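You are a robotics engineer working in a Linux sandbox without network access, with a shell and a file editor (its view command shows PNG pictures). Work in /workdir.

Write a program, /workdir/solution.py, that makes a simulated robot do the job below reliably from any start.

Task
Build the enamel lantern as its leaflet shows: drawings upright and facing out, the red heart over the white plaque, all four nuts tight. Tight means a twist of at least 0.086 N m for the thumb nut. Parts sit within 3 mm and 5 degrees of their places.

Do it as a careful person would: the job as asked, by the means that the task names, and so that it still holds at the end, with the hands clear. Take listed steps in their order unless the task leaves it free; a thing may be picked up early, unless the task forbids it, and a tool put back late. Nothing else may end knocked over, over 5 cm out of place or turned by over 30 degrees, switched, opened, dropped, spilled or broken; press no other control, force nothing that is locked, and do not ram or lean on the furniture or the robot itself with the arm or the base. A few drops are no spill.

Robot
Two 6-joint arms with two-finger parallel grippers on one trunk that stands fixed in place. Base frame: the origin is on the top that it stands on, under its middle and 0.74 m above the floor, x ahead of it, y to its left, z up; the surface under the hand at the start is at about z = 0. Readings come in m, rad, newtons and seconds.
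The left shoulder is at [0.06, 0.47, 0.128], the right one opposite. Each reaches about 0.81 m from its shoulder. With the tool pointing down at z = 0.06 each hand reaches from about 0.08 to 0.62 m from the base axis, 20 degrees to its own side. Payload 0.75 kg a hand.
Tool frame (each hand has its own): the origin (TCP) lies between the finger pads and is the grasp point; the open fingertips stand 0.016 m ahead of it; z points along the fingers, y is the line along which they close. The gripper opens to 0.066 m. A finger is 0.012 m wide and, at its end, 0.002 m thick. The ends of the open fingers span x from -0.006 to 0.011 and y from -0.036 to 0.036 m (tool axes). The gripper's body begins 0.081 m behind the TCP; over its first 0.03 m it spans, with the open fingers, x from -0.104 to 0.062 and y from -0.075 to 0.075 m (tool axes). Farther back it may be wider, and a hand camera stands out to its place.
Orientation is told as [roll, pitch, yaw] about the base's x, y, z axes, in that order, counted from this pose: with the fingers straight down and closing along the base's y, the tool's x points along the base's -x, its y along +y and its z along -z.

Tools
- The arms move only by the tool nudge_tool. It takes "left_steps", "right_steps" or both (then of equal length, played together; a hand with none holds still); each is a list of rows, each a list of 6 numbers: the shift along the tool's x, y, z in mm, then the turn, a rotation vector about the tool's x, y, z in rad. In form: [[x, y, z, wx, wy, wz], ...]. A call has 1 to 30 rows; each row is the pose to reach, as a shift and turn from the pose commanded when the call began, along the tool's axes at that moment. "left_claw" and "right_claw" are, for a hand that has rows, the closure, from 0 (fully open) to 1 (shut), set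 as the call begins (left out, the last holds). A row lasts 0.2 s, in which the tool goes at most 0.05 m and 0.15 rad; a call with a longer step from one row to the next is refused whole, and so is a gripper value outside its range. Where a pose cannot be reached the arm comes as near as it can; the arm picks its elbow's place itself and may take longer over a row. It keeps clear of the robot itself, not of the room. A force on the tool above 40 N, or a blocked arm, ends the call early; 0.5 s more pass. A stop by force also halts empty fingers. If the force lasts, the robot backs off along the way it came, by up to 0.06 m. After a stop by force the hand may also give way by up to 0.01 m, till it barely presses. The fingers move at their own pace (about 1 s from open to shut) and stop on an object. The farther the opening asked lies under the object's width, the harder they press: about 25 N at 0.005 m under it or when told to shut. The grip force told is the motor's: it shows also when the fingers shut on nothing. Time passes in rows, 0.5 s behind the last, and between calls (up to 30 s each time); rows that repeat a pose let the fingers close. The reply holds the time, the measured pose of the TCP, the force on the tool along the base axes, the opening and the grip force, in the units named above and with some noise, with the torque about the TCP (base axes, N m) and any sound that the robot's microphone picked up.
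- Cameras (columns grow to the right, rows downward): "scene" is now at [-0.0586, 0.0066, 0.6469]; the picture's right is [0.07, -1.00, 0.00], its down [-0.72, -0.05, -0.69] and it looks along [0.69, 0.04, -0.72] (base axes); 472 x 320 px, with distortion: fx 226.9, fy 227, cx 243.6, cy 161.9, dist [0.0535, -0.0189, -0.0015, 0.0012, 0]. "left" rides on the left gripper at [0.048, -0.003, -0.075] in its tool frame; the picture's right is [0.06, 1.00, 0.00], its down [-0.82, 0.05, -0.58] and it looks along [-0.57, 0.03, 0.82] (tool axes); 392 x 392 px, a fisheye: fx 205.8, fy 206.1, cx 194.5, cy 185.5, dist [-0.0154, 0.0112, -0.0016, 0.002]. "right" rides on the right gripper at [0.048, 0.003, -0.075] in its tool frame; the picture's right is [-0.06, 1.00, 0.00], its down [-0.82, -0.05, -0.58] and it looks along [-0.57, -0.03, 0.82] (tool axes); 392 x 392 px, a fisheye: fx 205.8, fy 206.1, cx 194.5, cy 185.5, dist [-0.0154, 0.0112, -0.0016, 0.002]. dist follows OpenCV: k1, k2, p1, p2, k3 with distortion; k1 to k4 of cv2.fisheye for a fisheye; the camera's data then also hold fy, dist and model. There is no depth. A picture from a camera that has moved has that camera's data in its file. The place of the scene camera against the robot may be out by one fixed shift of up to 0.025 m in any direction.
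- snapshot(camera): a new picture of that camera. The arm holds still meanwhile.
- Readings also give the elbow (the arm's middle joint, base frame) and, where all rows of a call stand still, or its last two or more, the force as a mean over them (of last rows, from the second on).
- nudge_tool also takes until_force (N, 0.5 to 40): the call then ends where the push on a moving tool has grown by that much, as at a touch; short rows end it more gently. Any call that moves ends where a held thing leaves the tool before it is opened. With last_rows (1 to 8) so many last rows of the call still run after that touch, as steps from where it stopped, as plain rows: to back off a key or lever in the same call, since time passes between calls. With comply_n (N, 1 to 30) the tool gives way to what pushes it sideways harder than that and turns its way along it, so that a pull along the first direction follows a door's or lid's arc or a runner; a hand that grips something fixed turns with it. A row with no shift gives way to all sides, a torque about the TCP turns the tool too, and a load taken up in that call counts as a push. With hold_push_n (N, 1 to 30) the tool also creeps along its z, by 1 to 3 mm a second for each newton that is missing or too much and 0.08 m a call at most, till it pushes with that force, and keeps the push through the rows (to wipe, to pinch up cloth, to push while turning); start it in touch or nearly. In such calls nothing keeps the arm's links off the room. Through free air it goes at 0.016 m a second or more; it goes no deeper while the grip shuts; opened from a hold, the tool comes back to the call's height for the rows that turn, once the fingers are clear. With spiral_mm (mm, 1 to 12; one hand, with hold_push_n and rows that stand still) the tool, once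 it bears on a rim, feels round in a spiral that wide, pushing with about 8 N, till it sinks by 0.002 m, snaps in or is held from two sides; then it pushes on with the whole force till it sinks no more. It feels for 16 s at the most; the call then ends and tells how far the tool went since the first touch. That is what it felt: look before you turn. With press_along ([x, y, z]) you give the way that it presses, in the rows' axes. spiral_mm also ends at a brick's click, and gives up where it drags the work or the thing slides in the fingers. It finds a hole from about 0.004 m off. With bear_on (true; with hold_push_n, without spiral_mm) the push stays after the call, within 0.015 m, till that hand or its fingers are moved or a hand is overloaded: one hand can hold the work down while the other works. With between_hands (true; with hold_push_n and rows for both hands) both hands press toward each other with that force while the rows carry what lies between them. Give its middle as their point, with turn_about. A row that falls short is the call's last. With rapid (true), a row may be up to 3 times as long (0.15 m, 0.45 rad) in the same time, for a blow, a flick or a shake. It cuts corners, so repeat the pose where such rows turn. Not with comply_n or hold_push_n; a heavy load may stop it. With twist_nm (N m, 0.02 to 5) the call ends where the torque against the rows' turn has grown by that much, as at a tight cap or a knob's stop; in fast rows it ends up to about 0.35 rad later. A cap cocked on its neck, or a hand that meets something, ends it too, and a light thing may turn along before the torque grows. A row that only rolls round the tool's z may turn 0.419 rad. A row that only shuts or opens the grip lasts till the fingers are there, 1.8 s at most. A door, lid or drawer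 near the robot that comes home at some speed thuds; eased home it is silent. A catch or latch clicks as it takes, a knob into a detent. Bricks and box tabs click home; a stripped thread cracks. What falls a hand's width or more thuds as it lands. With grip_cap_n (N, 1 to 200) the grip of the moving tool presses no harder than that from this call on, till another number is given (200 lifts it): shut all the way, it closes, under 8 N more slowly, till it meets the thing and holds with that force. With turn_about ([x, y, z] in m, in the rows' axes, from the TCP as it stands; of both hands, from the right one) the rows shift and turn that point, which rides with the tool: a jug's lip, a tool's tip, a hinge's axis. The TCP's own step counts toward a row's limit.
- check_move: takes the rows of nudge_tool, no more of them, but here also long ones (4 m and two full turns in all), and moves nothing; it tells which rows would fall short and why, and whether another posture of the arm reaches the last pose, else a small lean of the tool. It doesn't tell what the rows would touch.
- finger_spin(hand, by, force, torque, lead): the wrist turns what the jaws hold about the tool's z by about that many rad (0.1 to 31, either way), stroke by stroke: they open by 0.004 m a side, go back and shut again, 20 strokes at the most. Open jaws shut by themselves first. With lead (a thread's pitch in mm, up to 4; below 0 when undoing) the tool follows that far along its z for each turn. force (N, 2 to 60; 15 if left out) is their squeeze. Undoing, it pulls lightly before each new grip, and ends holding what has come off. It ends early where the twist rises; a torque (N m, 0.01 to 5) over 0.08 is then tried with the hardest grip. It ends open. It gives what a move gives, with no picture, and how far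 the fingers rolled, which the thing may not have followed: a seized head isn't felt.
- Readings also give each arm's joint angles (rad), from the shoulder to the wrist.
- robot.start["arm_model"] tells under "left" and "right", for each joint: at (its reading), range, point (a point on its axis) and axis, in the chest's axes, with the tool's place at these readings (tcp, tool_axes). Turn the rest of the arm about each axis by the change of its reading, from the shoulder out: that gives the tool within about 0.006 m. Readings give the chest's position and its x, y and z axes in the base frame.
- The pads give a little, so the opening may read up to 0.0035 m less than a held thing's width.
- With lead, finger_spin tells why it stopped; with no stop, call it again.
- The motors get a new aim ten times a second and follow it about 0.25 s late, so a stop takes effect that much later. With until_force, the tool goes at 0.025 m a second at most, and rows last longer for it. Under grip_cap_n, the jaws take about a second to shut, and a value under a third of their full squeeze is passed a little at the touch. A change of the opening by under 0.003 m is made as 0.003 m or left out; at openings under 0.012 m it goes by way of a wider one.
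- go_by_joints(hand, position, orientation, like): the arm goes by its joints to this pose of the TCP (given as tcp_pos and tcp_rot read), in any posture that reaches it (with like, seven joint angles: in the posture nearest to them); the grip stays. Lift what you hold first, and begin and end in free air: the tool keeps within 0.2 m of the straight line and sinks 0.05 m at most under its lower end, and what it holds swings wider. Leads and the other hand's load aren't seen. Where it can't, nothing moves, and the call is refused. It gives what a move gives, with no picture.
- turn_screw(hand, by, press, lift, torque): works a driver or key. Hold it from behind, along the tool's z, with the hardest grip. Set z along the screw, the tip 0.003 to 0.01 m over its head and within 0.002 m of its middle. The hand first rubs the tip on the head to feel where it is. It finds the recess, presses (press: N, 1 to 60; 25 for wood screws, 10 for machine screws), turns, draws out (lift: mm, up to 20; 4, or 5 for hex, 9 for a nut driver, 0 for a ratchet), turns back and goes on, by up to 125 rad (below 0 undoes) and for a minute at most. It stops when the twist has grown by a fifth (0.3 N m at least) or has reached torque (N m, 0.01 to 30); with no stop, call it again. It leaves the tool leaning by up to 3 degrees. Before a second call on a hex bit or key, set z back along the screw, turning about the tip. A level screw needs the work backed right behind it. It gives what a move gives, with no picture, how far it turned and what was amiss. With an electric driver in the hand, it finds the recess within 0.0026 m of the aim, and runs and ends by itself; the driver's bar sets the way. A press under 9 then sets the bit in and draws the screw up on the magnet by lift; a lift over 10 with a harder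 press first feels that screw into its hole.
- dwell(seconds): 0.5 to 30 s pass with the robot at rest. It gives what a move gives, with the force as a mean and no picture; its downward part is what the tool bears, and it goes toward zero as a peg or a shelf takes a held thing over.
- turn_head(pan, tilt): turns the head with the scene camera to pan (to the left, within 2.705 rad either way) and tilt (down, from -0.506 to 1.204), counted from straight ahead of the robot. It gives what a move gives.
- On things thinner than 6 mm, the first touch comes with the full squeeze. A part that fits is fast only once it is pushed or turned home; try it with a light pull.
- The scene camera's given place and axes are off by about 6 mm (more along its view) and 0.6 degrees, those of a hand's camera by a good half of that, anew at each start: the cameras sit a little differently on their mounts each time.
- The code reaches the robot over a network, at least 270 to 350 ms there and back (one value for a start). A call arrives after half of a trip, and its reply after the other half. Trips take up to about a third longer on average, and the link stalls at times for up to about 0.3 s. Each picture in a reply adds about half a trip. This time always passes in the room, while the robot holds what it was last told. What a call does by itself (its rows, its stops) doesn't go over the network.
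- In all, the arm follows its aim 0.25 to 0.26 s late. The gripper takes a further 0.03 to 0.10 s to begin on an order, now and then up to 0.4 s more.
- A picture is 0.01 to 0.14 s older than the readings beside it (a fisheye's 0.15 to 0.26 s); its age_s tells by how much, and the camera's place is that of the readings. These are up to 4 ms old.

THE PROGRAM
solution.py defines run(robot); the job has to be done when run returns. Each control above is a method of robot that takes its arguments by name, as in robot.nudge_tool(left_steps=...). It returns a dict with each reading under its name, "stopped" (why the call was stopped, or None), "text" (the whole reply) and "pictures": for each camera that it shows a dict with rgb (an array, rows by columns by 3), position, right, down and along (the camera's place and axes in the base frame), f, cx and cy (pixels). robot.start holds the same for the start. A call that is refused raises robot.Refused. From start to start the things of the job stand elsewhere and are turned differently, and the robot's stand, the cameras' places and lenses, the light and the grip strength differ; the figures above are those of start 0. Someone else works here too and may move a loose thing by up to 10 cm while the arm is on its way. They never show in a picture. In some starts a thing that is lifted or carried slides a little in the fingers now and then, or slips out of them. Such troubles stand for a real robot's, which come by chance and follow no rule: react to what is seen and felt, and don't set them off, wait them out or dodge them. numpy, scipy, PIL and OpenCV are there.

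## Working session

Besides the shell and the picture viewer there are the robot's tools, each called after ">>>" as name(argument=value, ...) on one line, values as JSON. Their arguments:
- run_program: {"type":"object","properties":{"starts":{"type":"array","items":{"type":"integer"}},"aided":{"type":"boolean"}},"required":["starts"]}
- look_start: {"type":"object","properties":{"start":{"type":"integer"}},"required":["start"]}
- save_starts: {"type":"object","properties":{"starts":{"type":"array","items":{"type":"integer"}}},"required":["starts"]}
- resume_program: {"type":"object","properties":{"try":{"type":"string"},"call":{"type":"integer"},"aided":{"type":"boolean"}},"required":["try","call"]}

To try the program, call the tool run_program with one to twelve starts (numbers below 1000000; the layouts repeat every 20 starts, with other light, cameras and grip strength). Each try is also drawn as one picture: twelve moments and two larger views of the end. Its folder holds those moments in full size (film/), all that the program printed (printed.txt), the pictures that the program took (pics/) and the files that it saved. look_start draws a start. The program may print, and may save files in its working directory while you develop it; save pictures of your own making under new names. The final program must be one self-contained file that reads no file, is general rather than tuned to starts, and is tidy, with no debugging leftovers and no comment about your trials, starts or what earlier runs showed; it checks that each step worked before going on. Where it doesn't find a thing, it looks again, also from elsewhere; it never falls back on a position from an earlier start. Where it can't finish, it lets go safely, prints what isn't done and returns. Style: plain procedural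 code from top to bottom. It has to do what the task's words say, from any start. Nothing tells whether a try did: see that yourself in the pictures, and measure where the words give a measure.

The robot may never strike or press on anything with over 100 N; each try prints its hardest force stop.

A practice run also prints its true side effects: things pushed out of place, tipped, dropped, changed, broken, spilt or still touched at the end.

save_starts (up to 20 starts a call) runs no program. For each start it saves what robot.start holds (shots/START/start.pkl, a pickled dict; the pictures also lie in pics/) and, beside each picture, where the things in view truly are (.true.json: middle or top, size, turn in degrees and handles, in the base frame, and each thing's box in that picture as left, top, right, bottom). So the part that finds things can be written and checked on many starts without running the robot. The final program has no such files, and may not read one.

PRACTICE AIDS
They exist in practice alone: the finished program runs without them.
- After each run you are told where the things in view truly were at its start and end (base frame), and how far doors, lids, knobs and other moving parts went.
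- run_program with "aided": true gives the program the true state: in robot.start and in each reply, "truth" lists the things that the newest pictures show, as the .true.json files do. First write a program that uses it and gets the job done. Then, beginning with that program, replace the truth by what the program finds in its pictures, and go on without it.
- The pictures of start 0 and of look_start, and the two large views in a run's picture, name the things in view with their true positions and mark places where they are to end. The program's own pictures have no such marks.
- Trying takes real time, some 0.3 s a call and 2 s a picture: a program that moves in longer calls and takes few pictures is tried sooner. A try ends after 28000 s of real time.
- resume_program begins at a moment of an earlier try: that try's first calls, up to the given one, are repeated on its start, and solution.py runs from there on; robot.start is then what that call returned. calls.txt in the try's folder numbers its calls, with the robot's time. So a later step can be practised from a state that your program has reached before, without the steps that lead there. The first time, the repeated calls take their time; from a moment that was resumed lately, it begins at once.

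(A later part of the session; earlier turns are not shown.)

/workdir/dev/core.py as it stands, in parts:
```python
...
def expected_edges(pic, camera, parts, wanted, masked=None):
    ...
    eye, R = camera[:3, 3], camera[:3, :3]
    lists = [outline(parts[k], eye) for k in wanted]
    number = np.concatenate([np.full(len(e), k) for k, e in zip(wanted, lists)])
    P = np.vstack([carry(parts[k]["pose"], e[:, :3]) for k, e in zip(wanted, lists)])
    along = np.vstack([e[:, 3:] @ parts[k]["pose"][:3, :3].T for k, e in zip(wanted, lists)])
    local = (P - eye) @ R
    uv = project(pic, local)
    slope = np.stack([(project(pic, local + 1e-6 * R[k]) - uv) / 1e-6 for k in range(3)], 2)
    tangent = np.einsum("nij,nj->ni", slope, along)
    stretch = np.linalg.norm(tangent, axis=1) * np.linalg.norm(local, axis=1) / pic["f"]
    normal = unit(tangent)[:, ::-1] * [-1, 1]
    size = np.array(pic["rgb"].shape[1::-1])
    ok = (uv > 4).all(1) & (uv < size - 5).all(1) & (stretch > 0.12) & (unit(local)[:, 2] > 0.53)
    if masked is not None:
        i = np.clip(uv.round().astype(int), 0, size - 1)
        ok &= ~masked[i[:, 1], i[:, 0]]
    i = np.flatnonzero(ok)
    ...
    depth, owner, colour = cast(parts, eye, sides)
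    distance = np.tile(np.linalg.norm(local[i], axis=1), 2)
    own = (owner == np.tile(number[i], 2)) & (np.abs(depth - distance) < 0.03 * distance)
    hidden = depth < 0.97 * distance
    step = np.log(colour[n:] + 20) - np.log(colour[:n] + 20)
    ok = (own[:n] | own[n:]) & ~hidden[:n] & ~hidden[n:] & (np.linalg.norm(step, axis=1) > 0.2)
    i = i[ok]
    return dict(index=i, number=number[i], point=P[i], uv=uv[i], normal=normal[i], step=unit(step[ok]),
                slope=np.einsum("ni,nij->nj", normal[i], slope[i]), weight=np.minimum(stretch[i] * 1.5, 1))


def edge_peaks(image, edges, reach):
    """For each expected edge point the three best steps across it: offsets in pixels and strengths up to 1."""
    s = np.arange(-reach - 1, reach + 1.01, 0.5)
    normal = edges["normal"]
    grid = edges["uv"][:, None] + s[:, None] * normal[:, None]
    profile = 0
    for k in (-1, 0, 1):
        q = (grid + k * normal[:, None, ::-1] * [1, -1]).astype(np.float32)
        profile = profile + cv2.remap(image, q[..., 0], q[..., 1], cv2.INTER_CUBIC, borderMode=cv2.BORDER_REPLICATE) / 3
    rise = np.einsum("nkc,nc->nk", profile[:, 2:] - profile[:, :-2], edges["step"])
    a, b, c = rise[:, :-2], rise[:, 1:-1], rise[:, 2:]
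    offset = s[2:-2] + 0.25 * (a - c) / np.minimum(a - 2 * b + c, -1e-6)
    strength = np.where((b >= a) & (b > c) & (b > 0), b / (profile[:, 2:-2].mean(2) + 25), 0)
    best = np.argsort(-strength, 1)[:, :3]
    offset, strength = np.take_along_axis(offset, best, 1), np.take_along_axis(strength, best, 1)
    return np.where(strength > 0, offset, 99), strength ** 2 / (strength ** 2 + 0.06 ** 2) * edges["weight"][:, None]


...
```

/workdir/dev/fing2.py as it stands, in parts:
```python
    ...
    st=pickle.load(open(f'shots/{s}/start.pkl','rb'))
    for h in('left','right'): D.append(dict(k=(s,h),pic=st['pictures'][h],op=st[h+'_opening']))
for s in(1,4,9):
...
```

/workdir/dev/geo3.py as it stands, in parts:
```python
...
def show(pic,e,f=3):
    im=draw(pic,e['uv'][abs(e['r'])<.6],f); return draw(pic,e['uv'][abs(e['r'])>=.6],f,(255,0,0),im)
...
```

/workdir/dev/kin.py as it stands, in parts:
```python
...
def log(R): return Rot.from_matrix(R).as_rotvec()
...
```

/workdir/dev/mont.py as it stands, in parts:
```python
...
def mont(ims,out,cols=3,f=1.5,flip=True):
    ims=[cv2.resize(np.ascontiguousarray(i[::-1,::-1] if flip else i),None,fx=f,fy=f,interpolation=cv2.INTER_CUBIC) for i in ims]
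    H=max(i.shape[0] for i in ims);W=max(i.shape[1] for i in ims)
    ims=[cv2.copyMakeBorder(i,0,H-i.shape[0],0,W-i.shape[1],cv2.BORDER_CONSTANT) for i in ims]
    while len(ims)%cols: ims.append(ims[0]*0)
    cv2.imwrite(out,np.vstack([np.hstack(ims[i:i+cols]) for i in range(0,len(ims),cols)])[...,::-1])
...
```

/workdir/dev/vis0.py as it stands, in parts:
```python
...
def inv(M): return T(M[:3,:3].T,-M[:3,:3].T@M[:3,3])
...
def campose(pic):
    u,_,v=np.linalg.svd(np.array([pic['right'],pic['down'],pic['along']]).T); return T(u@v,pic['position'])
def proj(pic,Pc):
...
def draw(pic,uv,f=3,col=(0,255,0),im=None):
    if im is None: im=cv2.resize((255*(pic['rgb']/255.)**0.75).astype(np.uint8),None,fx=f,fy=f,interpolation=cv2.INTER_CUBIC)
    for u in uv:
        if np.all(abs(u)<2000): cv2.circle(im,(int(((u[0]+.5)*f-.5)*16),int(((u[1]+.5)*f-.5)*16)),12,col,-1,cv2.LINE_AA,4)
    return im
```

```bash
cd /workdir; mkdir -p dev/src; cat > dev/src/a_geometry.py <<'E'
"""Builds the enamel lantern as its leaflet shows.

Poses are 4 x 4 matrices in the base frame, in metres; shapes and spreads are written in mm and mrad.
One Kalman filter holds the errors of both arms, of the cameras' mounts and of every part's pose. It is fed by
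laying the parts' known outlines on the edges in the pictures.
"""
import cv2
import numpy as np
from scipy.linalg import block_diag
from scipy.spatial.transform import Rotation

MM = 0.001
HANDS = ("left", "right")
RANDOM = np.random.default_rng(0)
STATE = {}
FRAMES = {}
ARMS = {}


# ---------------------------------------------------------------- poses and cameras

def rot(w):
    return cv2.Rodrigues(np.asarray(w, float))[0]


def pose(p=(0, 0, 0), R=None):
    M = np.eye(4)
    M[:3, 3] = p
    if R is not None:
        M[:3, :3] = R
    return M


def upright(x, y, z, yaw=0.0):
    return pose((x, y, z), rot((0, 0, yaw)))


def heading(M):
    return np.arctan2(M[1, 0], M[0, 0])


def inverse(M):
    return pose(-M[:3, :3].T @ M[:3, 3], M[:3, :3].T)


def carry(M, points):
    return np.asarray(points) @ M[:3, :3].T + M[:3, 3]


def shifted(M, twist):
    return pose(M[:3, 3] + twist[:3], rot(twist[3:]) @ M[:3, :3])


def raised(M, height):
    return pose((0, 0, height)) @ M


def difference(A, B):
    return np.r_[A[:3, 3] - B[:3, 3], Rotation.from_matrix(A[:3, :3] @ B[:3, :3].T).as_rotvec()]


def at_point(twists, p):
    """Twists about the origin (one a column), told as twists about the point p."""
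    return np.vstack([twists[:3] + np.cross(twists[3:].T, p).T, twists[3:]])


def norm(v):
    return np.linalg.norm(v, axis=-1)


def unit(v):
    return v / (norm(v)[..., None] + 1e-12)


def from_axes(position, axes):
    u, _, v = np.linalg.svd(np.array(axes).T)
    return pose(position, u @ v)


def project(pic, P):
    x, y, z = P[..., 0], P[..., 1], P[..., 2]
    k = pic["dist"]
    if pic["model"] == "fisheye":
        r = np.hypot(x, y) + 1e-12
        t = np.arctan2(r, z)
        q = np.minimum(t, 1.5) ** 2
        s = t * (1 + q * (k[0] + q * (k[1] + q * (k[2] + q * k[3])))) / r
        a, b = x * s, y * s
    else:
        x, y = x / np.maximum(z, 1e-3), y / np.maximum(z, 1e-3)
        q = np.minimum(x * x + y * y, 2.5)
        s = 1 + q * (k[0] + q * (k[1] + q * k[4]))
        a = x * s + 2 * k[2] * x * y + k[3] * (q + 2 * x * x)
        b = y * s + k[2] * (q + 2 * y * y) + 2 * k[3] * x * y
    return np.stack([pic["f"] * a + pic["cx"], pic["fy"] * b + pic["cy"]], -1)


def rays(pic, uv):
    a = (np.asarray(uv, float).reshape(-1, 2) - [pic["cx"], pic["cy"]]) / [pic["f"], pic["fy"]]
    k = pic["dist"]
    if pic["model"] != "fisheye":
        a = cv2.undistortPoints(a[:, None], np.eye(3), np.array(k))[:, 0]
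        return unit(np.c_[a, np.ones(len(a))])
    t = d = norm(a)
    for _ in range(4):
        q = t * t
        t = d / (1 + q * (k[0] + q * (k[1] + q * (k[2] + q * k[3]))))
    return np.c_[unit(a) * np.sin(t)[:, None], np.cos(t)]


# ---------------------------------------------------------------- solids

def line(a, b, step):
    """Points along a line, each with the line's direction."""
    a, b = np.array(a, float), np.array(b, float)
    n = max(1, int(norm(b - a) / step + 0.37))
    return np.c_[a + np.outer((np.arange(n) + 0.5) / n, b - a), np.tile(unit(b - a), (n, 1))]


def ring(x, y, z, r, step):
    a = np.linspace(0, 2 * np.pi, max(8, int(2 * np.pi * r / step)), endpoint=False)
    return np.c_[x + r * np.cos(a), y + r * np.sin(a), z + 0 * a, -np.sin(a), np.cos(a), 0 * a]


def block(x, y, half_x, half_y, z0, z1, colour, cuts=(), step=3.0):
    lo, hi = np.array([x - half_x, y - half_y, z0]) * MM, np.array([x + half_x, y + half_y, z1]) * MM
    corners = [np.where([i & 1, i & 2, i & 4], hi, lo) for i in range(8)]
    edges = [line(corners[i], corners[i | b], step * MM) for i in range(8) for b in (1, 2, 4) if not i & b]
    return dict(middle=(lo + hi) / 2, half=(hi - lo) / 2, round=None, colour=colour, cuts=cuts, edges=np.vstack(edges))


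def drum(x, y, r, z0, z1, colour, cuts=(), step=2.0, cap=False):
    """An upright cylinder, or with cap the upper half of an ellipsoid."""
    rings = [ring(x * MM, y * MM, z * MM, r * MM, step * MM) for z in ([z0] if cap else [z0, z1])]
    weights = np.array([1, 1, (r / (z1 - z0)) ** 2 if cap else 0])
    return dict(block(x, y, r, r, z0, z1, colour, cuts), round=(np.array([x, y, z0]) * MM, r * MM, weights),
                step=step * MM, edges=np.vstack(rings))


def span(solid, o, D, grow=0.0):
    """Where rays from o enter and leave a solid, and its normals there."""
    D = np.where(np.abs(D) < 1e-9, 1e-9, D)
    centre, half = (solid["middle"] - o) / D, (solid["half"] + grow) / np.abs(D)
    t0, t1 = (centre - half).max(1), (centre + half).min(1)
    n0, n1 = -np.sign(D) * (centre - half == t0[:, None]), np.sign(D) * (centre + half == t1[:, None])
    if solid["round"]:
        centre, r, w = solid["round"]
        q = o - centre
        a, b = (D * D) @ w + 1e-12, D @ (q * w)
        disc = b * b - a * (q * q @ w - r * r)
        root = np.sqrt(np.maximum(disc, 0))
        s0, s1 = np.where(disc > 0, (-b - root) / a, 9.0), np.where(disc > 0, (-b + root) / a, -9.0)
        n0 = np.where((s0 > t0)[:, None], unit((q + s0[:, None] * D) * w), n0)
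        n1 = np.where((s1 < t1)[:, None], unit((q + s1[:, None] * D) * w), n1)
        t0, t1 = np.maximum(t0, s0), np.minimum(t1, s1)
    return t0, t1, n0, n1


def distance(solid, points):
    """About how far the points lie outside a solid."""
    d = np.abs(points - solid["middle"]) - solid["half"]
    if solid["round"]:
        centre, r, w = solid["round"]
        d[:, 0], d[:, 1] = -1, (np.sqrt((points - centre) ** 2 @ w) - r) / np.sqrt(w.max())
    return norm(np.maximum(d, 0)) + np.minimum(d.max(1), 0)


def cast(poses, eye, D):
    """Depth, name of the part and expected colour along rays from the eye."""
    depth = np.where(D[:, 2] < -0.01, -eye[2] / np.minimum(D[:, 2], -0.01), 5.0)
    owner = np.full(len(D), "table", object)
    colour = np.tile(TABLE, (len(D), 1))
    for name, M in poses.items():
        o, local = carry(inverse(M), eye), D @ M[:3, :3]
        for solid in FRAMES[name]["solids"]:
            middle = solid["middle"] - o
            i = np.flatnonzero(middle @ middle - (local @ middle) ** 2 < solid["half"] @ solid["half"])
            if not len(i):
                continue
            t, end, normal, _ = span(solid, o, local[i])
            keep = (t < end) & (t > 0) & (t < depth[i])
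            i, t, end, normal = i[keep], t[keep], end[keep], normal[keep]
            paint = np.tile(solid["colour"], (len(i), 1))
            for cut in solid["cuts"] if len(i) else ():
                a, b, _, wall = span(cut, o, local[i], 2e-5)
                inside = (a <= t) & (t < b)
                t = np.where(inside, b, t)
                normal[inside], paint[inside] = -wall[inside], cut["colour"]
            keep = (t < end) & (t < depth[i])
            i, up = i[keep], np.clip(normal[keep] @ M[2, :3], 0, 1)
            depth[i], owner[i], colour[i] = t[keep], name, paint[keep] * (0.6 + 0.4 * up[:, None])
    return depth, owner, colour


def outline(solids, o):
    """Points and directions of the edges of solids as seen from o."""
    edges = []
    for solid in solids:
        edges += [solid["edges"]] + [cut["edges"] for cut in solid["cuts"]]
        if not solid["round"]:
            continue
        centre, r, w = solid["round"]
        v = (o - centre) * np.sqrt(w)
        d = max(norm(v), 1.01 * r)
        if w[2]:
            limb = ring(0, 0, r * r / d, r * np.sqrt(1 - (r / d) ** 2), solid["step"])
            R = rot(unit(np.cross([0, 0, 1], v)) * np.arccos(v[2] / d))
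            limb = np.c_[limb[:, :3] @ R.T / np.sqrt(w) + centre, unit(limb[:, 3:] @ R.T / np.sqrt(w))]
            edges.append(limb[limb[:, 2] > centre[2]])
        else:
            for a in np.arctan2(v[1], v[0]) + np.array([1, -1]) * np.arccos(r / d):
                foot = centre + r * np.array([np.cos(a), np.sin(a), 0])
                edges.append(line(foot, foot + solid["half"] * [0, 0, 2], solid["step"]))
    return np.vstack(edges)
E
cat > dev/src/b_kit.py <<'E'
# ---------------------------------------------------------------- the kit and the hand

TABLE = np.array([185.0, 155, 115])
WALNUT = np.array([105.0, 72, 58])
SHADE = np.array([45.0, 28, 20])
BRASS = np.array([165.0, 120, 15])
COPPER = np.array([175.0, 75, 35])
WAX = np.array([240.0, 238, 235])
ENAMELS = dict(red=[190.0, 50, 35], yellow=[215.0, 175, 40], blue=[95.0, 130, 200], green=[85.0, 170, 85])

PITCH = 41
CORNERS = [(PITCH, -PITCH), (-PITCH, -PITCH), (PITCH, PITCH), (-PITCH, PITCH)]
PLATE_TOP, POCKET_FLOOR, RECESS_FLOOR, ROD_TOP = 18, 14, 16, 102.5
POST_TOP = POCKET_FLOOR + 75
FRAME_TOP = POST_TOP + 8

SHAPES = dict(
    base=[block(0, 0, 58, 58, 4, PLATE_TOP, WALNUT,
                [block(x, y, 9.7, 9.7, POCKET_FLOOR, PLATE_TOP, 0.9 * WALNUT) for x, y in CORNERS]
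                + [drum(0, 0, 22.7, RECESS_FLOOR, PLATE_TOP, 0.9 * WALNUT, step=3)])]
    + [drum(x, y, 2, POCKET_FLOOR, ROD_TOP, BRASS, step=4) for x, y in CORNERS],
    cup=[drum(0, 0, 21.5, 0, 10, BRASS, [drum(0, 0, 20, 1, 10, BRASS)])],
    light=[drum(0, 0, 19, 0, 14, WAX)],
    post=[block(0, 0, 9, 9, 0, 75, WALNUT, [drum(0, 0, 2.65, 0, 75, 0.5 * SHADE)]
                + [block(7.4 * x, 7.4 * y, 1.5 + 0.1 * abs(x), 1.5 + 0.1 * abs(y), 0, 75, SHADE, step=6)
                   for x, y in ((1, 0), (-1, 0), (0, 1), (0, -1))], step=2)],
    frame=[block(0, 0, 55, 55, 0, 8, WALNUT, [drum(0, 0, 30, 0, 8, 0.8 * WALNUT, step=3)]
                 + [drum(x, y, 2.9, 0, 8, SHADE) for x, y in CORNERS])],
    nut=[drum(0, 0, 10, 0, 13.5, BRASS), drum(0, 0, 10, 13.5, 16.5, BRASS, cap=True)],
    dome=[drum(0, 0, 33, 3, 24, COPPER, cap=True), drum(0, 0, 7, 23, 36, BRASS)],
    **{name: [block(0, 0, 1, 35, 0, 55, np.array(colour), step=2), block(0, 0, 1, 35, 55, 69, COPPER, step=2)]
       for name, colour in ENAMELS.items()})

# Ranges of brightness, redness and yellowness against bare wood.
TONES = dict(walnut=[(-9, -0.3), (-0.03, 0.3), (-0.22, 0.25)], brass=[(-9, 9), (-0.12, 0.25), (0.2, 9)],
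             copper=[(-9, 9), (0.2, 0.9), (-0.1, 0.55)], white=[(-0.1, 9), (-0.27, 0), (-0.4, -0.14)],
             red=[(-9, 0), (0.4, 9), (-0.2, 0.6)], yellow=[(-9, 9), (-0.2, 0.15), (0.25, 9)],
             blue=[(-9, 0.1), (-9, -0.2), (-9, -0.33)], green=[(-9, 0.1), (-9, -0.25), (0.03, 9)])

# For finding a part: its tone, the height and radius of its patch of that tone, and its usual height over the table.
LOOKS = dict(base=("walnut", 18, 58, 6), frame=("walnut", 8, 55, 15), post=("walnut", 38, 14, 20),
             cup=("brass", 5, 22, 6), light=("white", 12, 19, 6), nut=("brass", 9, 11, 4), dome=("copper", 12, 32, 3),
             **{name: (name, 33, 24, 10) for name in ENAMELS})

# Edges of one finger that show against the room, and points that enclose it (tool axes, y from the pad outward).
FINGER_EDGES = [((0.7, 0, 15.9), (7.1, 0, 15.65)), ((-22.2, 5.75, -42.3), (-2.6, 0.35, 12.5)),
                ((9.2, 3.4, 11.9), (17.9, 22.7, -31.8))]
FINGER_PIECES = [[(-1.4, 0, 16), (9.3, 0, 16), (9, 2, 16), (-1.4, 2, 16), (-28, 7, -53), (-22, 8, -78), (20, 5.5, -40),
                  (21, 27, -42), (-28, 28, -53)],
                 [(20, 5.5, -39), (27.5, 5.5, -44), (27.5, 6.5, -53), (21, 8, -78), (20, 29, -39), (28, 29, -44),
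                  (28, 29, -53), (21, 34, -78), (-22, 8, -78)]]
E
cat > dev/src/c_filter.py <<'E'
# ---------------------------------------------------------------- the filter

def reserve(spread):
    n = len(STATE["mean"])
    STATE["mean"] = np.r_[STATE["mean"], np.zeros(len(spread))]
    STATE["cov"] = block_diag(STATE["cov"], np.diag((np.array(spread) * MM) ** 2))
    return slice(n, n + len(spread))


def fade(name, kept, spread):
    """Keeps a share of what is known of a frame's error and adds fresh doubt along its own axes."""
    slot = FRAMES[name]["slot"]
    STATE["mean"][slot] *= kept
    STATE["cov"][slot] *= kept
    STATE["cov"][:, slot] *= kept
    STATE["cov"][slot, slot] += np.diag((np.array(spread) * MM) ** 2)


def attach(name, parent, local, spread):
    if name not in FRAMES:
        FRAMES[name] = dict(slot=reserve(np.zeros(6)), solids=SHAPES.get(kind(name), []))
    FRAMES[name].update(parent=parent, local=local)
    fade(name, 0, spread)


def kind(name):
    return name.split()[0]


def forward(hand, q):
    """The tool's pose at these joint angles and the joints' twists."""
    arm = ARMS[hand]
    R, t, axes, points = np.eye(3), np.zeros(3), [], []
    for axis, point, angle in zip(arm["axes"], arm["points"], q - arm["at"]):
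        axes.append(R @ axis)
        points.append(R @ point + t)
        R = R @ rot(axis * angle)
        t = points[-1] - R @ point
    return pose(t, R) @ arm["tool"], np.vstack([np.cross(points, axes).T, np.transpose(axes)])


def true_forward(hand, q):
    """Like forward, with the arm's errors (joint offsets, sag, place of its foot); also their twists."""
    errors = STATE["mean"][ARMS[hand]["slot"]]
    M, J = forward(hand, q)
    bend = np.c_[np.eye(6), np.diag(at_point(J, M[:3, 3])[2])[:, 1:3]]
    M, J = forward(hand, q + bend @ errors[:8])
    return pose(errors[8:]) @ M, np.c_[J @ bend, np.eye(6)[:, :3]]


def solve(model, hand, goal, q):
    """Joint angles near q that bring the tool to the goal, or None."""
    for _ in range(25):
        M, J = model(hand, q)
        J, miss = at_point(J[:, :6], M[:3, 3]), difference(goal, M)
        if np.abs(miss).max() < 2e-5:
            return q
        step = np.linalg.solve(J.T @ J + 1e-6 * np.eye(6), J.T @ miss)
        q = q + step / max(1, np.abs(step).max() / 0.4)
    return None


def locate(name):
    """A frame's pose, and its twist by each of the filter's unknowns."""
    frame = FRAMES[name]
    M, J = locate(frame["parent"]) if frame["parent"] else (np.eye(4), np.zeros((6, len(STATE["mean"]))))
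    if name in ARMS:
        M, J[:, ARMS[name]["slot"]] = true_forward(name, ARMS[name]["q"])
    error = STATE["mean"][frame["slot"]]
    M = M @ frame["local"] @ pose(error[:3], rot(error[3:]))
    J[:, frame["slot"]] = at_point(np.kron(np.eye(2), M[:3, :3]), -M[:3, 3])
    return M, J


def where(name):
    return locate(name)[0]


def all_poses():
    return {name: where(name) for name in FRAMES if FRAMES[name]["solids"]}
E
cat > dev/src/d_seeing.py <<'E'
# ---------------------------------------------------------------- seeing

def finger_points(hand, points, side):
    return (np.array(points) * MM + [0, ARMS[hand]["opening"] / 2, 0]) * [1, side, 1]


def blind_spots(pic, hand):
    """The pixels of a hand's picture that show the hand itself or lie outside the lens."""
    height, width = pic["rgb"].shape[:2]
    v, u = np.mgrid[:height, :width]
    mask = ((np.hypot(u - pic["cx"], v - pic["cy"]) > pic["f"]) | (v > 0.86 * height)).astype(np.uint8)
    to_lens = inverse(where(hand + " lens")) @ where(hand)
    for side in (1, -1):
        for piece in FINGER_PIECES:
            P = finger_points(hand, piece, side)
            P = P + np.linspace(0, 0.5, 5)[:, None, None, None] * (P[:, None] - P)
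            cv2.fillConvexPoly(mask, cv2.convexHull(project(pic, carry(to_lens, P.reshape(-1, 3))).round().astype(np.int32)), 1)
    return cv2.dilate(mask, np.ones((5, 5))) > 0


def prepare(camera, pic):
    """Readies a picture for measuring; its lens frame takes up the small errors that belong to it alone."""
    if camera == "scene":
        attach("scene lens", "scene mount", from_axes(pic["position"], [pic["right"], pic["down"], pic["along"]]),
               [0.1] * 3 + [0.5] * 3)
        blind = np.zeros(pic["rgb"].shape[:2], bool)
    else:
        attach(camera + " lens", camera + " mount", np.eye(4), [0.05] * 3 + [0.6] * 3)
        blind = blind_spots(pic, camera)
    return dict(pic, lens=camera + " lens", blind=blind, image=cv2.GaussianBlur(pic["rgb"].astype(np.float32), (0, 0), 0.6))


def picture(camera):
    return prepare(camera, STATE["robot"].snapshot(camera=camera)["pictures"][camera])


def in_picture(pic, M, edges):
    """Edge points of a frame at pose M: their pixels, their normals there and how they move with the frame."""
    lens = where(pic["lens"])
    R, P = lens[:3, :3], carry(M, edges[:, :3])
    local = carry(inverse(lens), P)
    uv = project(pic, local)
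    slope = np.stack([(project(pic, local + 1e-6 * R[k]) - uv) / 1e-6 for k in range(3)], 2)
    tangent = np.einsum("nij,nj->ni", slope, edges[:, 3:] @ M[:3, :3].T)
    normal = unit(tangent)[:, ::-1] * [-1, 1]
    slope = np.einsum("ni,nij->nj", normal, slope)
    return dict(uv=uv, normal=normal, slope=np.c_[slope, np.cross(P - M[:3, 3], slope)], depth=norm(local),
                weight=np.minimum(1.5 * norm(tangent) * norm(local) / pic["f"], 1) * (local[:, 2] > 0))


def only(edges, keep):
    return {key: value[keep] for key, value in edges.items()}


def finger_edges(pic, hand):
    lines = [line(*finger_points(hand, ends, side)[::side], 2 * MM) for side in (1, -1) for ends in FINGER_EDGES]
    edges = in_picture(pic, where(hand), np.vstack(lines))
    return dict(edges, step=np.full((len(edges["uv"]), 3), -0.577))


def part_edges(pic, name):
    """The visible edge points of a part, with the step in colour that each should show."""
    poses, lens = all_poses(), where(pic["lens"])
    eye = lens[:3, 3]
    edges = in_picture(pic, poses[name], outline(FRAMES[name]["solids"], carry(inverse(poses[name]), eye)))
    size = np.array(pic["blind"].shape[::-1])
    u, v = np.clip(edges["uv"].round(), 0, size - 1).astype(int).T
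    edges = only(edges, (edges["uv"] > 4).all(1) & (edges["uv"] < size - 5).all(1) & (edges["weight"] > 0.2) & ~pic["blind"][v, u])
    if not len(edges["uv"]):
        return edges
    sides = np.r_[edges["uv"] - 0.9 * edges["normal"], edges["uv"] + 0.9 * edges["normal"]]
    depth, owner, colour = cast(poses, eye, rays(pic, sides) @ lens[:3, :3].T)
    beyond = depth.reshape(2, -1) / edges["depth"] - 1
    own = (owner.reshape(2, -1) == name) & (np.abs(beyond) < 0.03)
    step = np.diff(np.log(colour + 20).reshape(2, -1, 3), axis=0)[0]
    return only(dict(edges, step=unit(step)), own.any(0) & (beyond > -0.03).all(0) & (norm(step) > 0.2))


def edge_peaks(image, edges, reach):
    """For each expected edge point the best steps across it: offsets in pixels and strengths up to 1."""
    s = np.arange(-reach - 1, reach + 1.01, 0.5)
    normal = edges["normal"]
    grid = edges["uv"][:, None] + s[:, None] * normal[:, None]
    profile = 0
    for k in (-1, 0, 1):
        q = (grid + k * normal[:, None, ::-1] * [1, -1]).astype(np.float32)
        profile = profile + cv2.remap(image, q[..., 0], q[..., 1], cv2.INTER_CUBIC, borderMode=cv2.BORDER_REPLICATE) / 3
    rise = np.einsum("nkc,nc->nk", profile[:, 2:] - profile[:, :-2], edges["step"])
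    a, b, c = rise[:, :-2], rise[:, 1:-1], rise[:, 2:]
    offset = s[2:-2] + 0.25 * (a - c) / np.minimum(a - 2 * b + c, -1e-6)
    strength = np.where((b >= a) & (b > c) & (b > 0), b / (profile[:, 2:-2].mean(2) + 25), 0)
    best = np.argsort(-strength, 1)[:, :2 + reach // 8]
    offset, strength = np.take_along_axis(offset, best, 1), np.take_along_axis(strength, best, 1)
    return np.where(strength > 0, offset, 99), strength ** 2 / (strength ** 2 + 0.06 ** 2) * edges["weight"][:, None]


def best_match(J, offset, strength, start, tries):
    """The unknowns (standard normal beforehand) that lay most edge points on a step; also weights and fits."""
    count, size = J.shape
    X = np.vstack([start, RANDOM.normal(size=(tries, size)) * RANDOM.uniform(0.3, 1.6, (tries, 1))])
    wide = ((3, 40), (2.5, 30), (2, 20), (1.5, 15), (1.1, 10), (0.8, 8)) if tries else ()
    rows = np.arange(count)
    offset, strength = offset.astype(np.float32), strength.astype(np.float32)
    for width, keep in wide + ((0.8, 5), (0.6, 3), (0.5, 1), (0.5, 1), (0.5, 1)):
        fits = strength / (1 + ((offset - (X @ J.T).astype(np.float32)[..., None]) / width) ** 2)
        top = fits.max(2)
        i = np.argsort(0.5 * (X * X).sum(1) - top.sum(1))[:keep]
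        pick = fits[i].argmax(2)
        weight = top[i] ** 2 / np.maximum(strength[rows, pick], 1e-6) / width ** 2 / 4
        X = np.linalg.solve((J.T * weight[:, None]) @ J + np.eye(size), ((weight * offset[rows, pick]) @ J)[..., None])[..., 0]
    return X[0], weight[0], top[i[0]]


def measure(pic, name, least=0.45):
    """Lays a part (or a hand's fingers) on the picture. Returns the share of its edges that fit, and learns from it if that is enough."""
    M, twists = locate(name)
    H = at_point(twists - locate(pic["lens"])[1], M[:3, 3])
    shared = STATE["cov"] @ H.T
    root = np.linalg.cholesky(H @ shared + np.diag((np.array([0.08] * 3 + [0.7] * 3) * MM) ** 2))
    gain = np.linalg.solve(root, shared.T).T
    before, x, score = STATE["mean"].copy(), np.zeros(6), 0.0
    for most, tries in ((36, 500), (5, 30), (2, 0)):
        edges = finger_edges(pic, name) if name in ARMS else part_edges(pic, name)
        if len(edges["uv"]) < 10:
            score = 0.0
            break
        J = edges["slope"] @ root
        reach = int(np.clip(3.5 * np.percentile(norm(J), 90) + 2, 2, most))
        offset, strength = edge_peaks(pic["image"], edges, reach)
        x, weight, top = best_match(J, offset + (J @ x)[:, None], strength, x, min(tries, 4 * reach * reach))
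        STATE["mean"] = before + gain @ x
        score = top.sum() / edges["weight"].sum()
    if score < least:
        STATE["mean"] = before
    else:
        STATE["cov"] -= gain @ (np.eye(6) - np.linalg.inv(J.T * weight @ J + np.eye(6))) @ gain.T
    return score


def tone_map(pic, tone):
    """How well each pixel fits a tone, from 0 to 1."""
    c = np.log(pic["image"] + 12)
    t = np.dstack([c[..., 1], c[..., 0] - c[..., 1], c[..., 1] - c[..., 2]])
    wood = (np.abs(t[..., 1] - 0.22) < 0.18) & (np.abs(t[..., 2] - 0.35) < 0.2) & (t[..., 0] > np.median(t[..., 0]))
    t = t - np.median(t[wood], 0) if wood.any() else t - [5, 0.15, 0.25]
    low, high = np.array(TONES[tone]).T
    return (np.clip(np.minimum(t - low, high - t) / [0.2, 0.08, 0.1] + 0.5, 0, 1).min(2) * ~pic["blind"]).astype(np.float32)


def from_above(pic, image, z):
    """A picture laid flat on the plane at height z, and the points of that plane (2.5 mm apart)."""
    x, y = np.mgrid[0.0:0.58:0.0025, -0.5:0.55:0.0025]
    points = np.dstack([x, y, z + 0 * x])
    uv = project(pic, carry(inverse(where(pic["lens"])), points)).astype(np.float32)
    return cv2.remap(image, uv[..., 0], uv[..., 1], cv2.INTER_LINEAR), points


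def patches(pic, name):
    """Places where the picture shows a patch of the part's tone and size, the clearest first."""
    tone, height, radius, z = LOOKS[kind(name)]
    flat, points = from_above(pic, tone_map(pic, tone), (z + height) * MM)
    r = radius / 2.5
    d = np.hypot(*np.mgrid[-int(1.6 * r) - 2:int(1.6 * r) + 3, -int(1.6 * r) - 2:int(1.6 * r) + 3])
    inner, outer = d < r, (d > 1.2 * r + 1) & (d < 1.6 * r + 2)
    fit = cv2.filter2D(flat, -1, (inner / inner.sum() - outer / outer.sum()).astype(np.float32))
    peaks = (fit >= cv2.dilate(fit, np.ones((2 * int(r) + 1,) * 2))) & (fit > 0.2)
    order = np.argsort(-fit[peaks])[:10]
    return points[peaks][order] - [0, 0, height * MM], fit[peaks][order]


def find(pic, name):
    """Seeks a part anywhere in the picture, apart from where other parts are known to be. Tells whether it was found."""
    FRAMES.get(name, {}).update(solids=[])
    others = all_poses()
    spread = [7, 7, 3, 0, 0, 0] if kind(name) in ("cup", "light", "nut", "dome") else [7, 7, 0, 0, 0, 80]
    if kind(name) in ENAMELS:
        spread = [7, 7, 0, 0, 50, 80]
    best, most = None, 0.0
    for spot, clearness in zip(*patches(pic, name)):
        middle = spot + [0, 0, LOOKS[kind(name)][1] * MM]
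        eye = where(pic["lens"])[:3, 3]
        nearby = unit(middle + np.r_[np.zeros((1, 3)), 0.005 * np.eye(3)[:2], -0.005 * np.eye(3)[:2]] - eye)
        if (cast(others, eye, nearby)[1] != "table").sum() > 2:
            continue
        attach(name, None, pose(spot), spread)
        FRAMES[name]["solids"] = SHAPES[kind(name)]
        before = STATE["mean"].copy(), STATE["cov"].copy()
        score = measure(pic, name, 0)
        if score > 0.45 and score * clearness > most:
            best, most = where(name), score * clearness
        STATE["mean"], STATE["cov"] = before
        FRAMES[name]["solids"] = []
    if best is None:
        return False
    attach(name, None, best, spread)
    FRAMES[name]["solids"] = SHAPES[kind(name)]
    measure(pic, name)
    return True
E
cat > dev/src/e_arms.py <<'E'
# ---------------------------------------------------------------- moving the arms

JOINTS = [0, 1, 3, 4, 5, 6]
DOWN = np.diag([-1.0, 1, -1])
SLACK = np.array([0.4] * 3 + [1.5] * 3)


def read_pose(reading, hand):
    return pose(reading[hand + "_tcp_pos"], Rotation.from_euler("xyz", reading[hand + "_tcp_rot"]).as_matrix() @ DOWN)


def take_reading(reading):
    STATE["reading"] = reading
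    for hand, arm in ARMS.items():
        q = np.array(reading[hand + "_joint angles"])[JOINTS]
        exact = solve(forward, hand, read_pose(reading, hand), q)
        q = q if exact is None or np.abs(exact - q).max() > 0.05 else exact
        kept = np.exp(-norm(q - arm.get("q", q)) / 0.8)
        fade(hand, kept, SLACK * np.sqrt(1 - kept ** 2))
        arm.update(q=q, opening=reading[hand + "_opening"])


def set_up(robot):
    start = robot.start
    FRAMES.clear()
    STATE.update(robot=robot, mean=np.zeros(0), cov=np.zeros((0, 0)))
    attach("scene mount", None, np.eye(4), [12, 12, 12, 8, 8, 8])
    chest = from_axes(start["chest position"], start["chest axes"])
    for hand, side in zip(HANDS, (1, -1)):
        model = start["arm_model"][hand]
        ARMS[hand] = dict(axes=unit(np.array(model["axis"])[JOINTS]) @ chest[:3, :3].T,
                          points=carry(chest, np.array(model["point"])[JOINTS]), at=np.array(model["at"])[JOINTS],
                          range=np.array(model["range"])[JOINTS], tool=chest @ from_axes(model["tcp"], model["tool_axes"]),
                          slot=reserve([15, 15, 20, 40, 35, 30, 15, 15, 5, 5, 4]), side=side, aim=read_pose(start, hand),
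                          lead=np.zeros(6), play=np.array([5, 10, 8, 3, 2, 5]) * MM)
        attach(hand, None, np.eye(4), SLACK)
        axes = [(0.05996 * side, 0.9982, 0), (-0.8167, 0.04912 * side, -0.57494), (-0.57391, 0.03438 * side, 0.8182)]
        attach(hand + " mount", hand, from_axes((0.048, -0.00288 * side, -0.075), axes), [3.5, 3.5, 3.5, 5, 5, 5])
    take_reading(start)
E
cat > dev/build.sh <<'E'
#!/bin/bash
cd /workdir/dev; first=1; : > lantern.py
for f in src/*.py; do [ $first = 1 ] || printf '\n\n' >> lantern.py; first=0; cat $f >> lantern.py; done
E
chmod +x dev/build.sh; dev/build.sh
cat > dev/dbg.py <<'E'
import numpy as np, cv2
import lantern as L
from vis0 import draw
def overlay(pic,names,f=3,crop=False):
    im=cv2.resize((255*(pic['rgb']/255.)**0.8).astype(np.uint8),None,fx=f,fy=f,interpolation=cv2.INTER_CUBIC)
    cs,_=cv2.findContours(cv2.resize(pic['blind'].astype(np.uint8),None,fx=f,fy=f,interpolation=cv2.INTER_NEAREST),cv2.RETR_LIST,cv2.CHAIN_APPROX_NONE); cv2.drawContours(im,cs,-1,(0,120,255),1)
    U=[]
    for n in names:
        if n not in L.ARMS and not L.FRAMES.get(n,{}).get('solids'): continue
        e=L.finger_edges(pic,n) if n in L.ARMS else L.part_edges(pic,n)
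        if not len(e['uv']): continue
        o,s=L.edge_peaks(pic['image'],e,2); ok=(s/(1+(o/.5)**2)).max(1)>.3*e['weight']
        draw(pic,e['uv'][ok],f,(0,255,0),im); draw(pic,e['uv'][~ok],f,(255,0,255),im); U.append(e['uv'])
    if crop and U:
        U=np.vstack(U)*f; a=np.maximum(U.min(0)-20*f,0).astype(int); b=(U.max(0)+20*f).astype(int); im=im[a[1]:b[1],a[0]:b[0]]
    return im
E
cat > dev/t_find.py <<'E'
import sys; sys.path.insert(0,'/workdir/dev')
import pickle,json,time,types; from lantern import *; from dbg import *; from mont import mont
np.set_printoptions(precision=1,suppress=True,linewidth=200)
NM={'base':'lantern base','frame':'top frame','post':'grooved post','cup':'candle cup','light':'tea light','nut':'thumb nut','dome':'copper dome','red':'red heart panel','blue':'blue flower panel','green':'green leaf panel','yellow':'yellow star panel'}
ims=[]
for s in eval(sys.argv[1]):
    st=pickle.load(open(f'shots/{s}/start.pkl','rb')); T=json.load(open(f'shots/{s}/pics/000_scene.true.json'))['things']
    set_up(types.SimpleNamespace(start=st)); t0=time.time()
    sc=[measure(prepare(h,st['pictures'][h]),h) for h in HANDS]
    pic=prepare('scene',st['pictures']['scene']); out=[]
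    names=['base','frame',*ENAMELS,'dome','light','cup']+['post %d'%i for i in range(4)]+['nut %d'%i for i in range(4)]
    for n in names:
        if not find(pic,n): out.append(n+' NOT FOUND'); continue
    for n in names:
        if not FRAMES.get(n,{}).get('solids'): continue
        p=where(n)[:3,3]; d=[norm(p[:2]-t['centre'][:2])*1000 for t in T if t['name']==NM[kind(n)]]
        out.append('%s %.0f/%.2f'%(n[:2],min(d+[999]),measure(pic,n,2)))
    print(s,'%.1fs'%(time.time()-t0),np.round(sc,2)*100,' '.join(out)); ims.append(overlay(pic,names,3,True))
mont(ims[:8],'tmp/a.png',cols=2,f=1,flip=False)
E
python3 dev/t_find.py "range(20)"
```

```text
0 3.3s [90. 91.] blue NOT FOUND green NOT FOUND post 1 NOT FOUND post 2 NOT FOUND post 3 NOT FOUND ba 10/0.58 fr 10/0.70 re 3/0.67 ye 16/0.60 do 11/0.45 li 9/0.69 cu 11/0.64 po 11/0.52 nu 10/0.77 nu 9/0.71 nu 9/0.71 nu 219/0.75
1 2.9s [91. 91.] blue NOT FOUND green NOT FOUND post 1 NOT FOUND post 2 NOT FOUND post 3 NOT FOUND nut 3 NOT FOUND ba 24/0.57 fr 24/0.67 re 10/0.61 ye 28/0.56 do 26/0.57 li 22/0.70 cu 24/0.62 po 27/0.74 nu 23/0.73 nu 23/0.75 nu 23/0.73
2 3.3s [91. 90.] blue NOT FOUND post 1 NOT FOUND post 2 NOT FOUND post 3 NOT FOUND ba 11/0.56 fr 11/0.62 re 21/0.60 ye 9/0.56 gr 11/0.56 do 10/0.52 li 13/0.71 cu 10/0.59 po 9/0.68 nu 12/0.73 nu 57/0.66 nu 12/0.69 nu 12/0.71
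3 3.1s [91. 88.] blue NOT FOUND green NOT FOUND post 1 NOT FOUND post 2 NOT FOUND post 3 NOT FOUND ba 9/0.53 fr 10/0.62 re 6/0.61 ye 13/0.59 do 12/0.54 li 10/0.70 cu 11/0.59 po 11/0.77 nu 142/0.79 nu 11/0.74 nu 10/0.70 nu 184/0.54
4 3.1s [86. 94.] blue NOT FOUND post 1 NOT FOUND post 2 NOT FOUND post 3 NOT FOUND nut 3 NOT FOUND ba 10/0.57 fr 11/0.60 re 5/0.59 ye 13/0.55 gr 13/0.52 do 9/0.55 li 10/0.72 cu 11/0.54 po 10/0.73 nu 95/0.65 nu 10/0.71 nu 10/0.71
5 3.6s [93. 81.] green NOT FOUND post 1 NOT FOUND post 2 NOT FOUND post 3 NOT FOUND ba 28/0.53 fr 30/0.58 re 20/0.61 ye 29/0.60 bl 33/0.59 do 29/0.49 li 26/0.72 cu 29/0.64 po 28/0.49 nu 193/0.70 nu 27/0.71 nu 27/0.73 nu 27/0.70
6 3.3s [95. 87.] blue NOT FOUND post 3 NOT FOUND ba 1/0.63 fr 2/0.71 re 13/0.62 ye 6/0.60 gr 5/0.55 do 5/0.58 li 3/0.71 cu 1/0.67 po 1/0.74 po 2/0.61 po 2/0.50 nu 2/0.79 nu 1/0.77 nu 2/0.79 nu 105/0.75
7 3.1s [89. 83.] blue NOT FOUND post 3 NOT FOUND ba 24/0.63 fr 24/0.74 re 32/0.61 ye 21/0.56 gr 22/0.51 do 20/0.53 li 27/0.69 cu 23/0.67 po 24/0.66 po 23/0.57 po 21/0.44 nu 25/0.75 nu 25/0.77 nu 25/0.75 nu 82/0.71
8 3.1s [90. 91.] blue NOT FOUND green NOT FOUND post 2 NOT FOUND post 3 NOT FOUND ba 15/0.62 fr 14/0.68 re 26/0.61 ye 10/0.59 do 16/0.60 li 18/0.76 cu 15/0.68 po 15/0.70 po 15/0.52 nu 17/0.79 nu 17/0.78 nu 108/0.73 nu 17/0.75
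9 3.3s [93. 95.] blue NOT FOUND green NOT FOUND ba 18/0.52 fr 18/0.53 re 16/0.56 ye 14/0.59 do 26/0.54 li 16/0.72 cu 20/0.59 po 19/0.52 po 18/0.46 po 19/0.51 po 21/0.51 nu 35/0.73 nu 17/0.72 nu 18/0.67 nu 17/0.67
10 3.3s [93. 86.] blue NOT FOUND green NOT FOUND post 1 NOT FOUND post 2 NOT FOUND post 3 NOT FOUND ba 14/0.58 fr 15/0.67 re 20/0.57 ye 17/0.53 do 15/0.51 li 12/0.72 cu 15/0.64 po 14/0.52 nu 45/0.73 nu 12/0.76 nu 11/0.69 nu 13/0.73
11 2.7s [91. 90.] blue NOT FOUND green NOT FOUND post 2 NOT FOUND post 3 NOT FOUND nut 2 NOT FOUND nut 3 NOT FOUND ba 19/0.56 fr 20/0.67 re 32/0.61 ye 16/0.57 do 14/0.55 li 23/0.70 cu 19/0.60 po 46/0.50 po 21/0.64 nu 212/0.63 nu 441/0.50
12 3.4s [92. 91.] blue NOT FOUND green NOT FOUND post 2 NOT FOUND post 3 NOT FOUND ba 15/0.59 fr 16/0.65 re 19/0.59 ye 14/0.52 do 12/0.60 li 18/0.74 cu 14/0.61 po 15/0.58 po 14/0.49 nu 17/0.76 nu 56/0.72 nu 16/0.73 nu 16/0.69
13 3.5s [91. 92.] red NOT FOUND blue NOT FOUND post 2 NOT FOUND ba 15/0.53 fr 16/0.57 ye 17/0.56 gr 14/0.56 do 14/0.51 li 14/0.75 cu 14/0.62 po 14/0.52 po 15/0.54 po 15/0.52 nu 123/0.74 nu 14/0.70 nu 13/0.71 nu 14/0.68
14 3.2s [92. 87.] blue NOT FOUND green NOT FOUND post 0 NOT FOUND post 1 NOT FOUND post 2 NOT FOUND post 3 NOT FOUND nut 3 NOT FOUND ba 20/0.56 fr 20/0.58 re 8/0.63 ye 24/0.62 do 20/0.57 li 19/0.67 cu 20/0.61 nu 247/0.71 nu 19/0.75 nu 19/0.72
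15 3.7s [94. 92.] blue NOT FOUND green NOT FOUND post 1 NOT FOUND post 2 NOT FOUND post 3 NOT FOUND ba 12/0.59 fr 12/0.63 re 13/0.56 ye 14/0.52 do 11/0.58 li 9/0.72 cu 13/0.64 po 9/0.68 nu 10/0.75 nu 11/0.73 nu 131/0.76 nu 12/0.71
16 3.1s [89. 83.] blue NOT FOUND green NOT FOUND post 0 NOT FOUND post 1 NOT FOUND post 2 NOT FOUND post 3 NOT FOUND ba 15/0.56 fr 15/0.63 re 6/0.61 ye 19/0.61 do 15/0.51 li 15/0.69 cu 16/0.63 nu 15/0.77 nu 15/0.69 nu 73/0.72 nu 16/0.69
17 3.2s [93. 88.] blue NOT FOUND green NOT FOUND post 2 NOT FOUND post 3 NOT FOUND nut 2 NOT FOUND nut 3 NOT FOUND ba 22/0.55 fr 21/0.64 re 38/0.62 ye 20/0.63 do 24/0.57 li 24/0.68 cu 22/0.59 po 33/0.58 po 23/0.69 nu 156/0.75 nu 23/0.78
18 3.5s [92. 92.] blue NOT FOUND green NOT FOUND post 0 NOT FOUND post 1 NOT FOUND post 2 NOT FOUND post 3 NOT FOUND ba 15/0.59 fr 16/0.64 re 18/0.60 ye 16/0.57 do 9/0.52 li 15/0.72 cu 14/0.62 nu 212/0.79 nu 15/0.76 nu 14/0.73 nu 14/0.66
19 3.0s [83. 89.] blue NOT FOUND green NOT FOUND post 3 NOT FOUND ba 8/0.63 fr 8/0.71 re 18/0.63 ye 11/0.58 do 12/0.56 li 7/0.70 cu 9/0.62 po 9/0.74 po 9/0.56 po 14/0.47 nu 7/0.83 nu 7/0.77 nu 8/0.77 nu 130/0.80
```

```bash
cd /workdir; cat > dev/t_tone.py <<'E'
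import sys; sys.path.insert(0,'/workdir/dev')
import pickle,json,time,types; from lantern import *; from dbg import *; from mont import mont
np.set_printoptions(precision=2,suppress=True,linewidth=200)
ims=[]
for s in (1,4,11,14,16):
    st=pickle.load(open(f'shots/{s}/start.pkl','rb')); set_up(types.SimpleNamespace(start=st)); pic=prepare('scene',st['pictures']['scene'])
    f=lambda im,z:from_above(pic,im,z)[0][20:,40:380][::-1,::-1]
    ims.append(f(pic['rgb'],.045))
    for tones in(('walnut','brass','white'),('red','green','blue')):
        ims.append((np.dstack([f(tone_map(pic,t),.045) for t in tones])*255).astype(np.uint8))
    for n in('blue','green','post'): p,c=patches(pic,n); print(s,n,c)
mont(ims,'tmp/a.png',cols=3,f=1.7,flip=False)
E
python3 dev/t_tone.py
```

```text
1 blue []
1 green []
1 post [0.74 0.71 0.7  0.69 0.68 0.65 0.64 0.63 0.62 0.62]
4 blue []
4 green [0.28]
4 post [0.81 0.76 0.74 0.74 0.72 0.68 0.68 0.67 0.64 0.62]
11 blue []
11 green []
11 post [0.73 0.72 0.67 0.67 0.67 0.66 0.63 0.63 0.61 0.6 ]
14 blue []
14 green []
14 post [0.76 0.75 0.73 0.72 0.71 0.71 0.66 0.61 0.59 0.57]
16 blue []
16 green []
16 post [0.75 0.74 0.73 0.73 0.7  0.69 0.68 0.67 0.65 0.61]
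```

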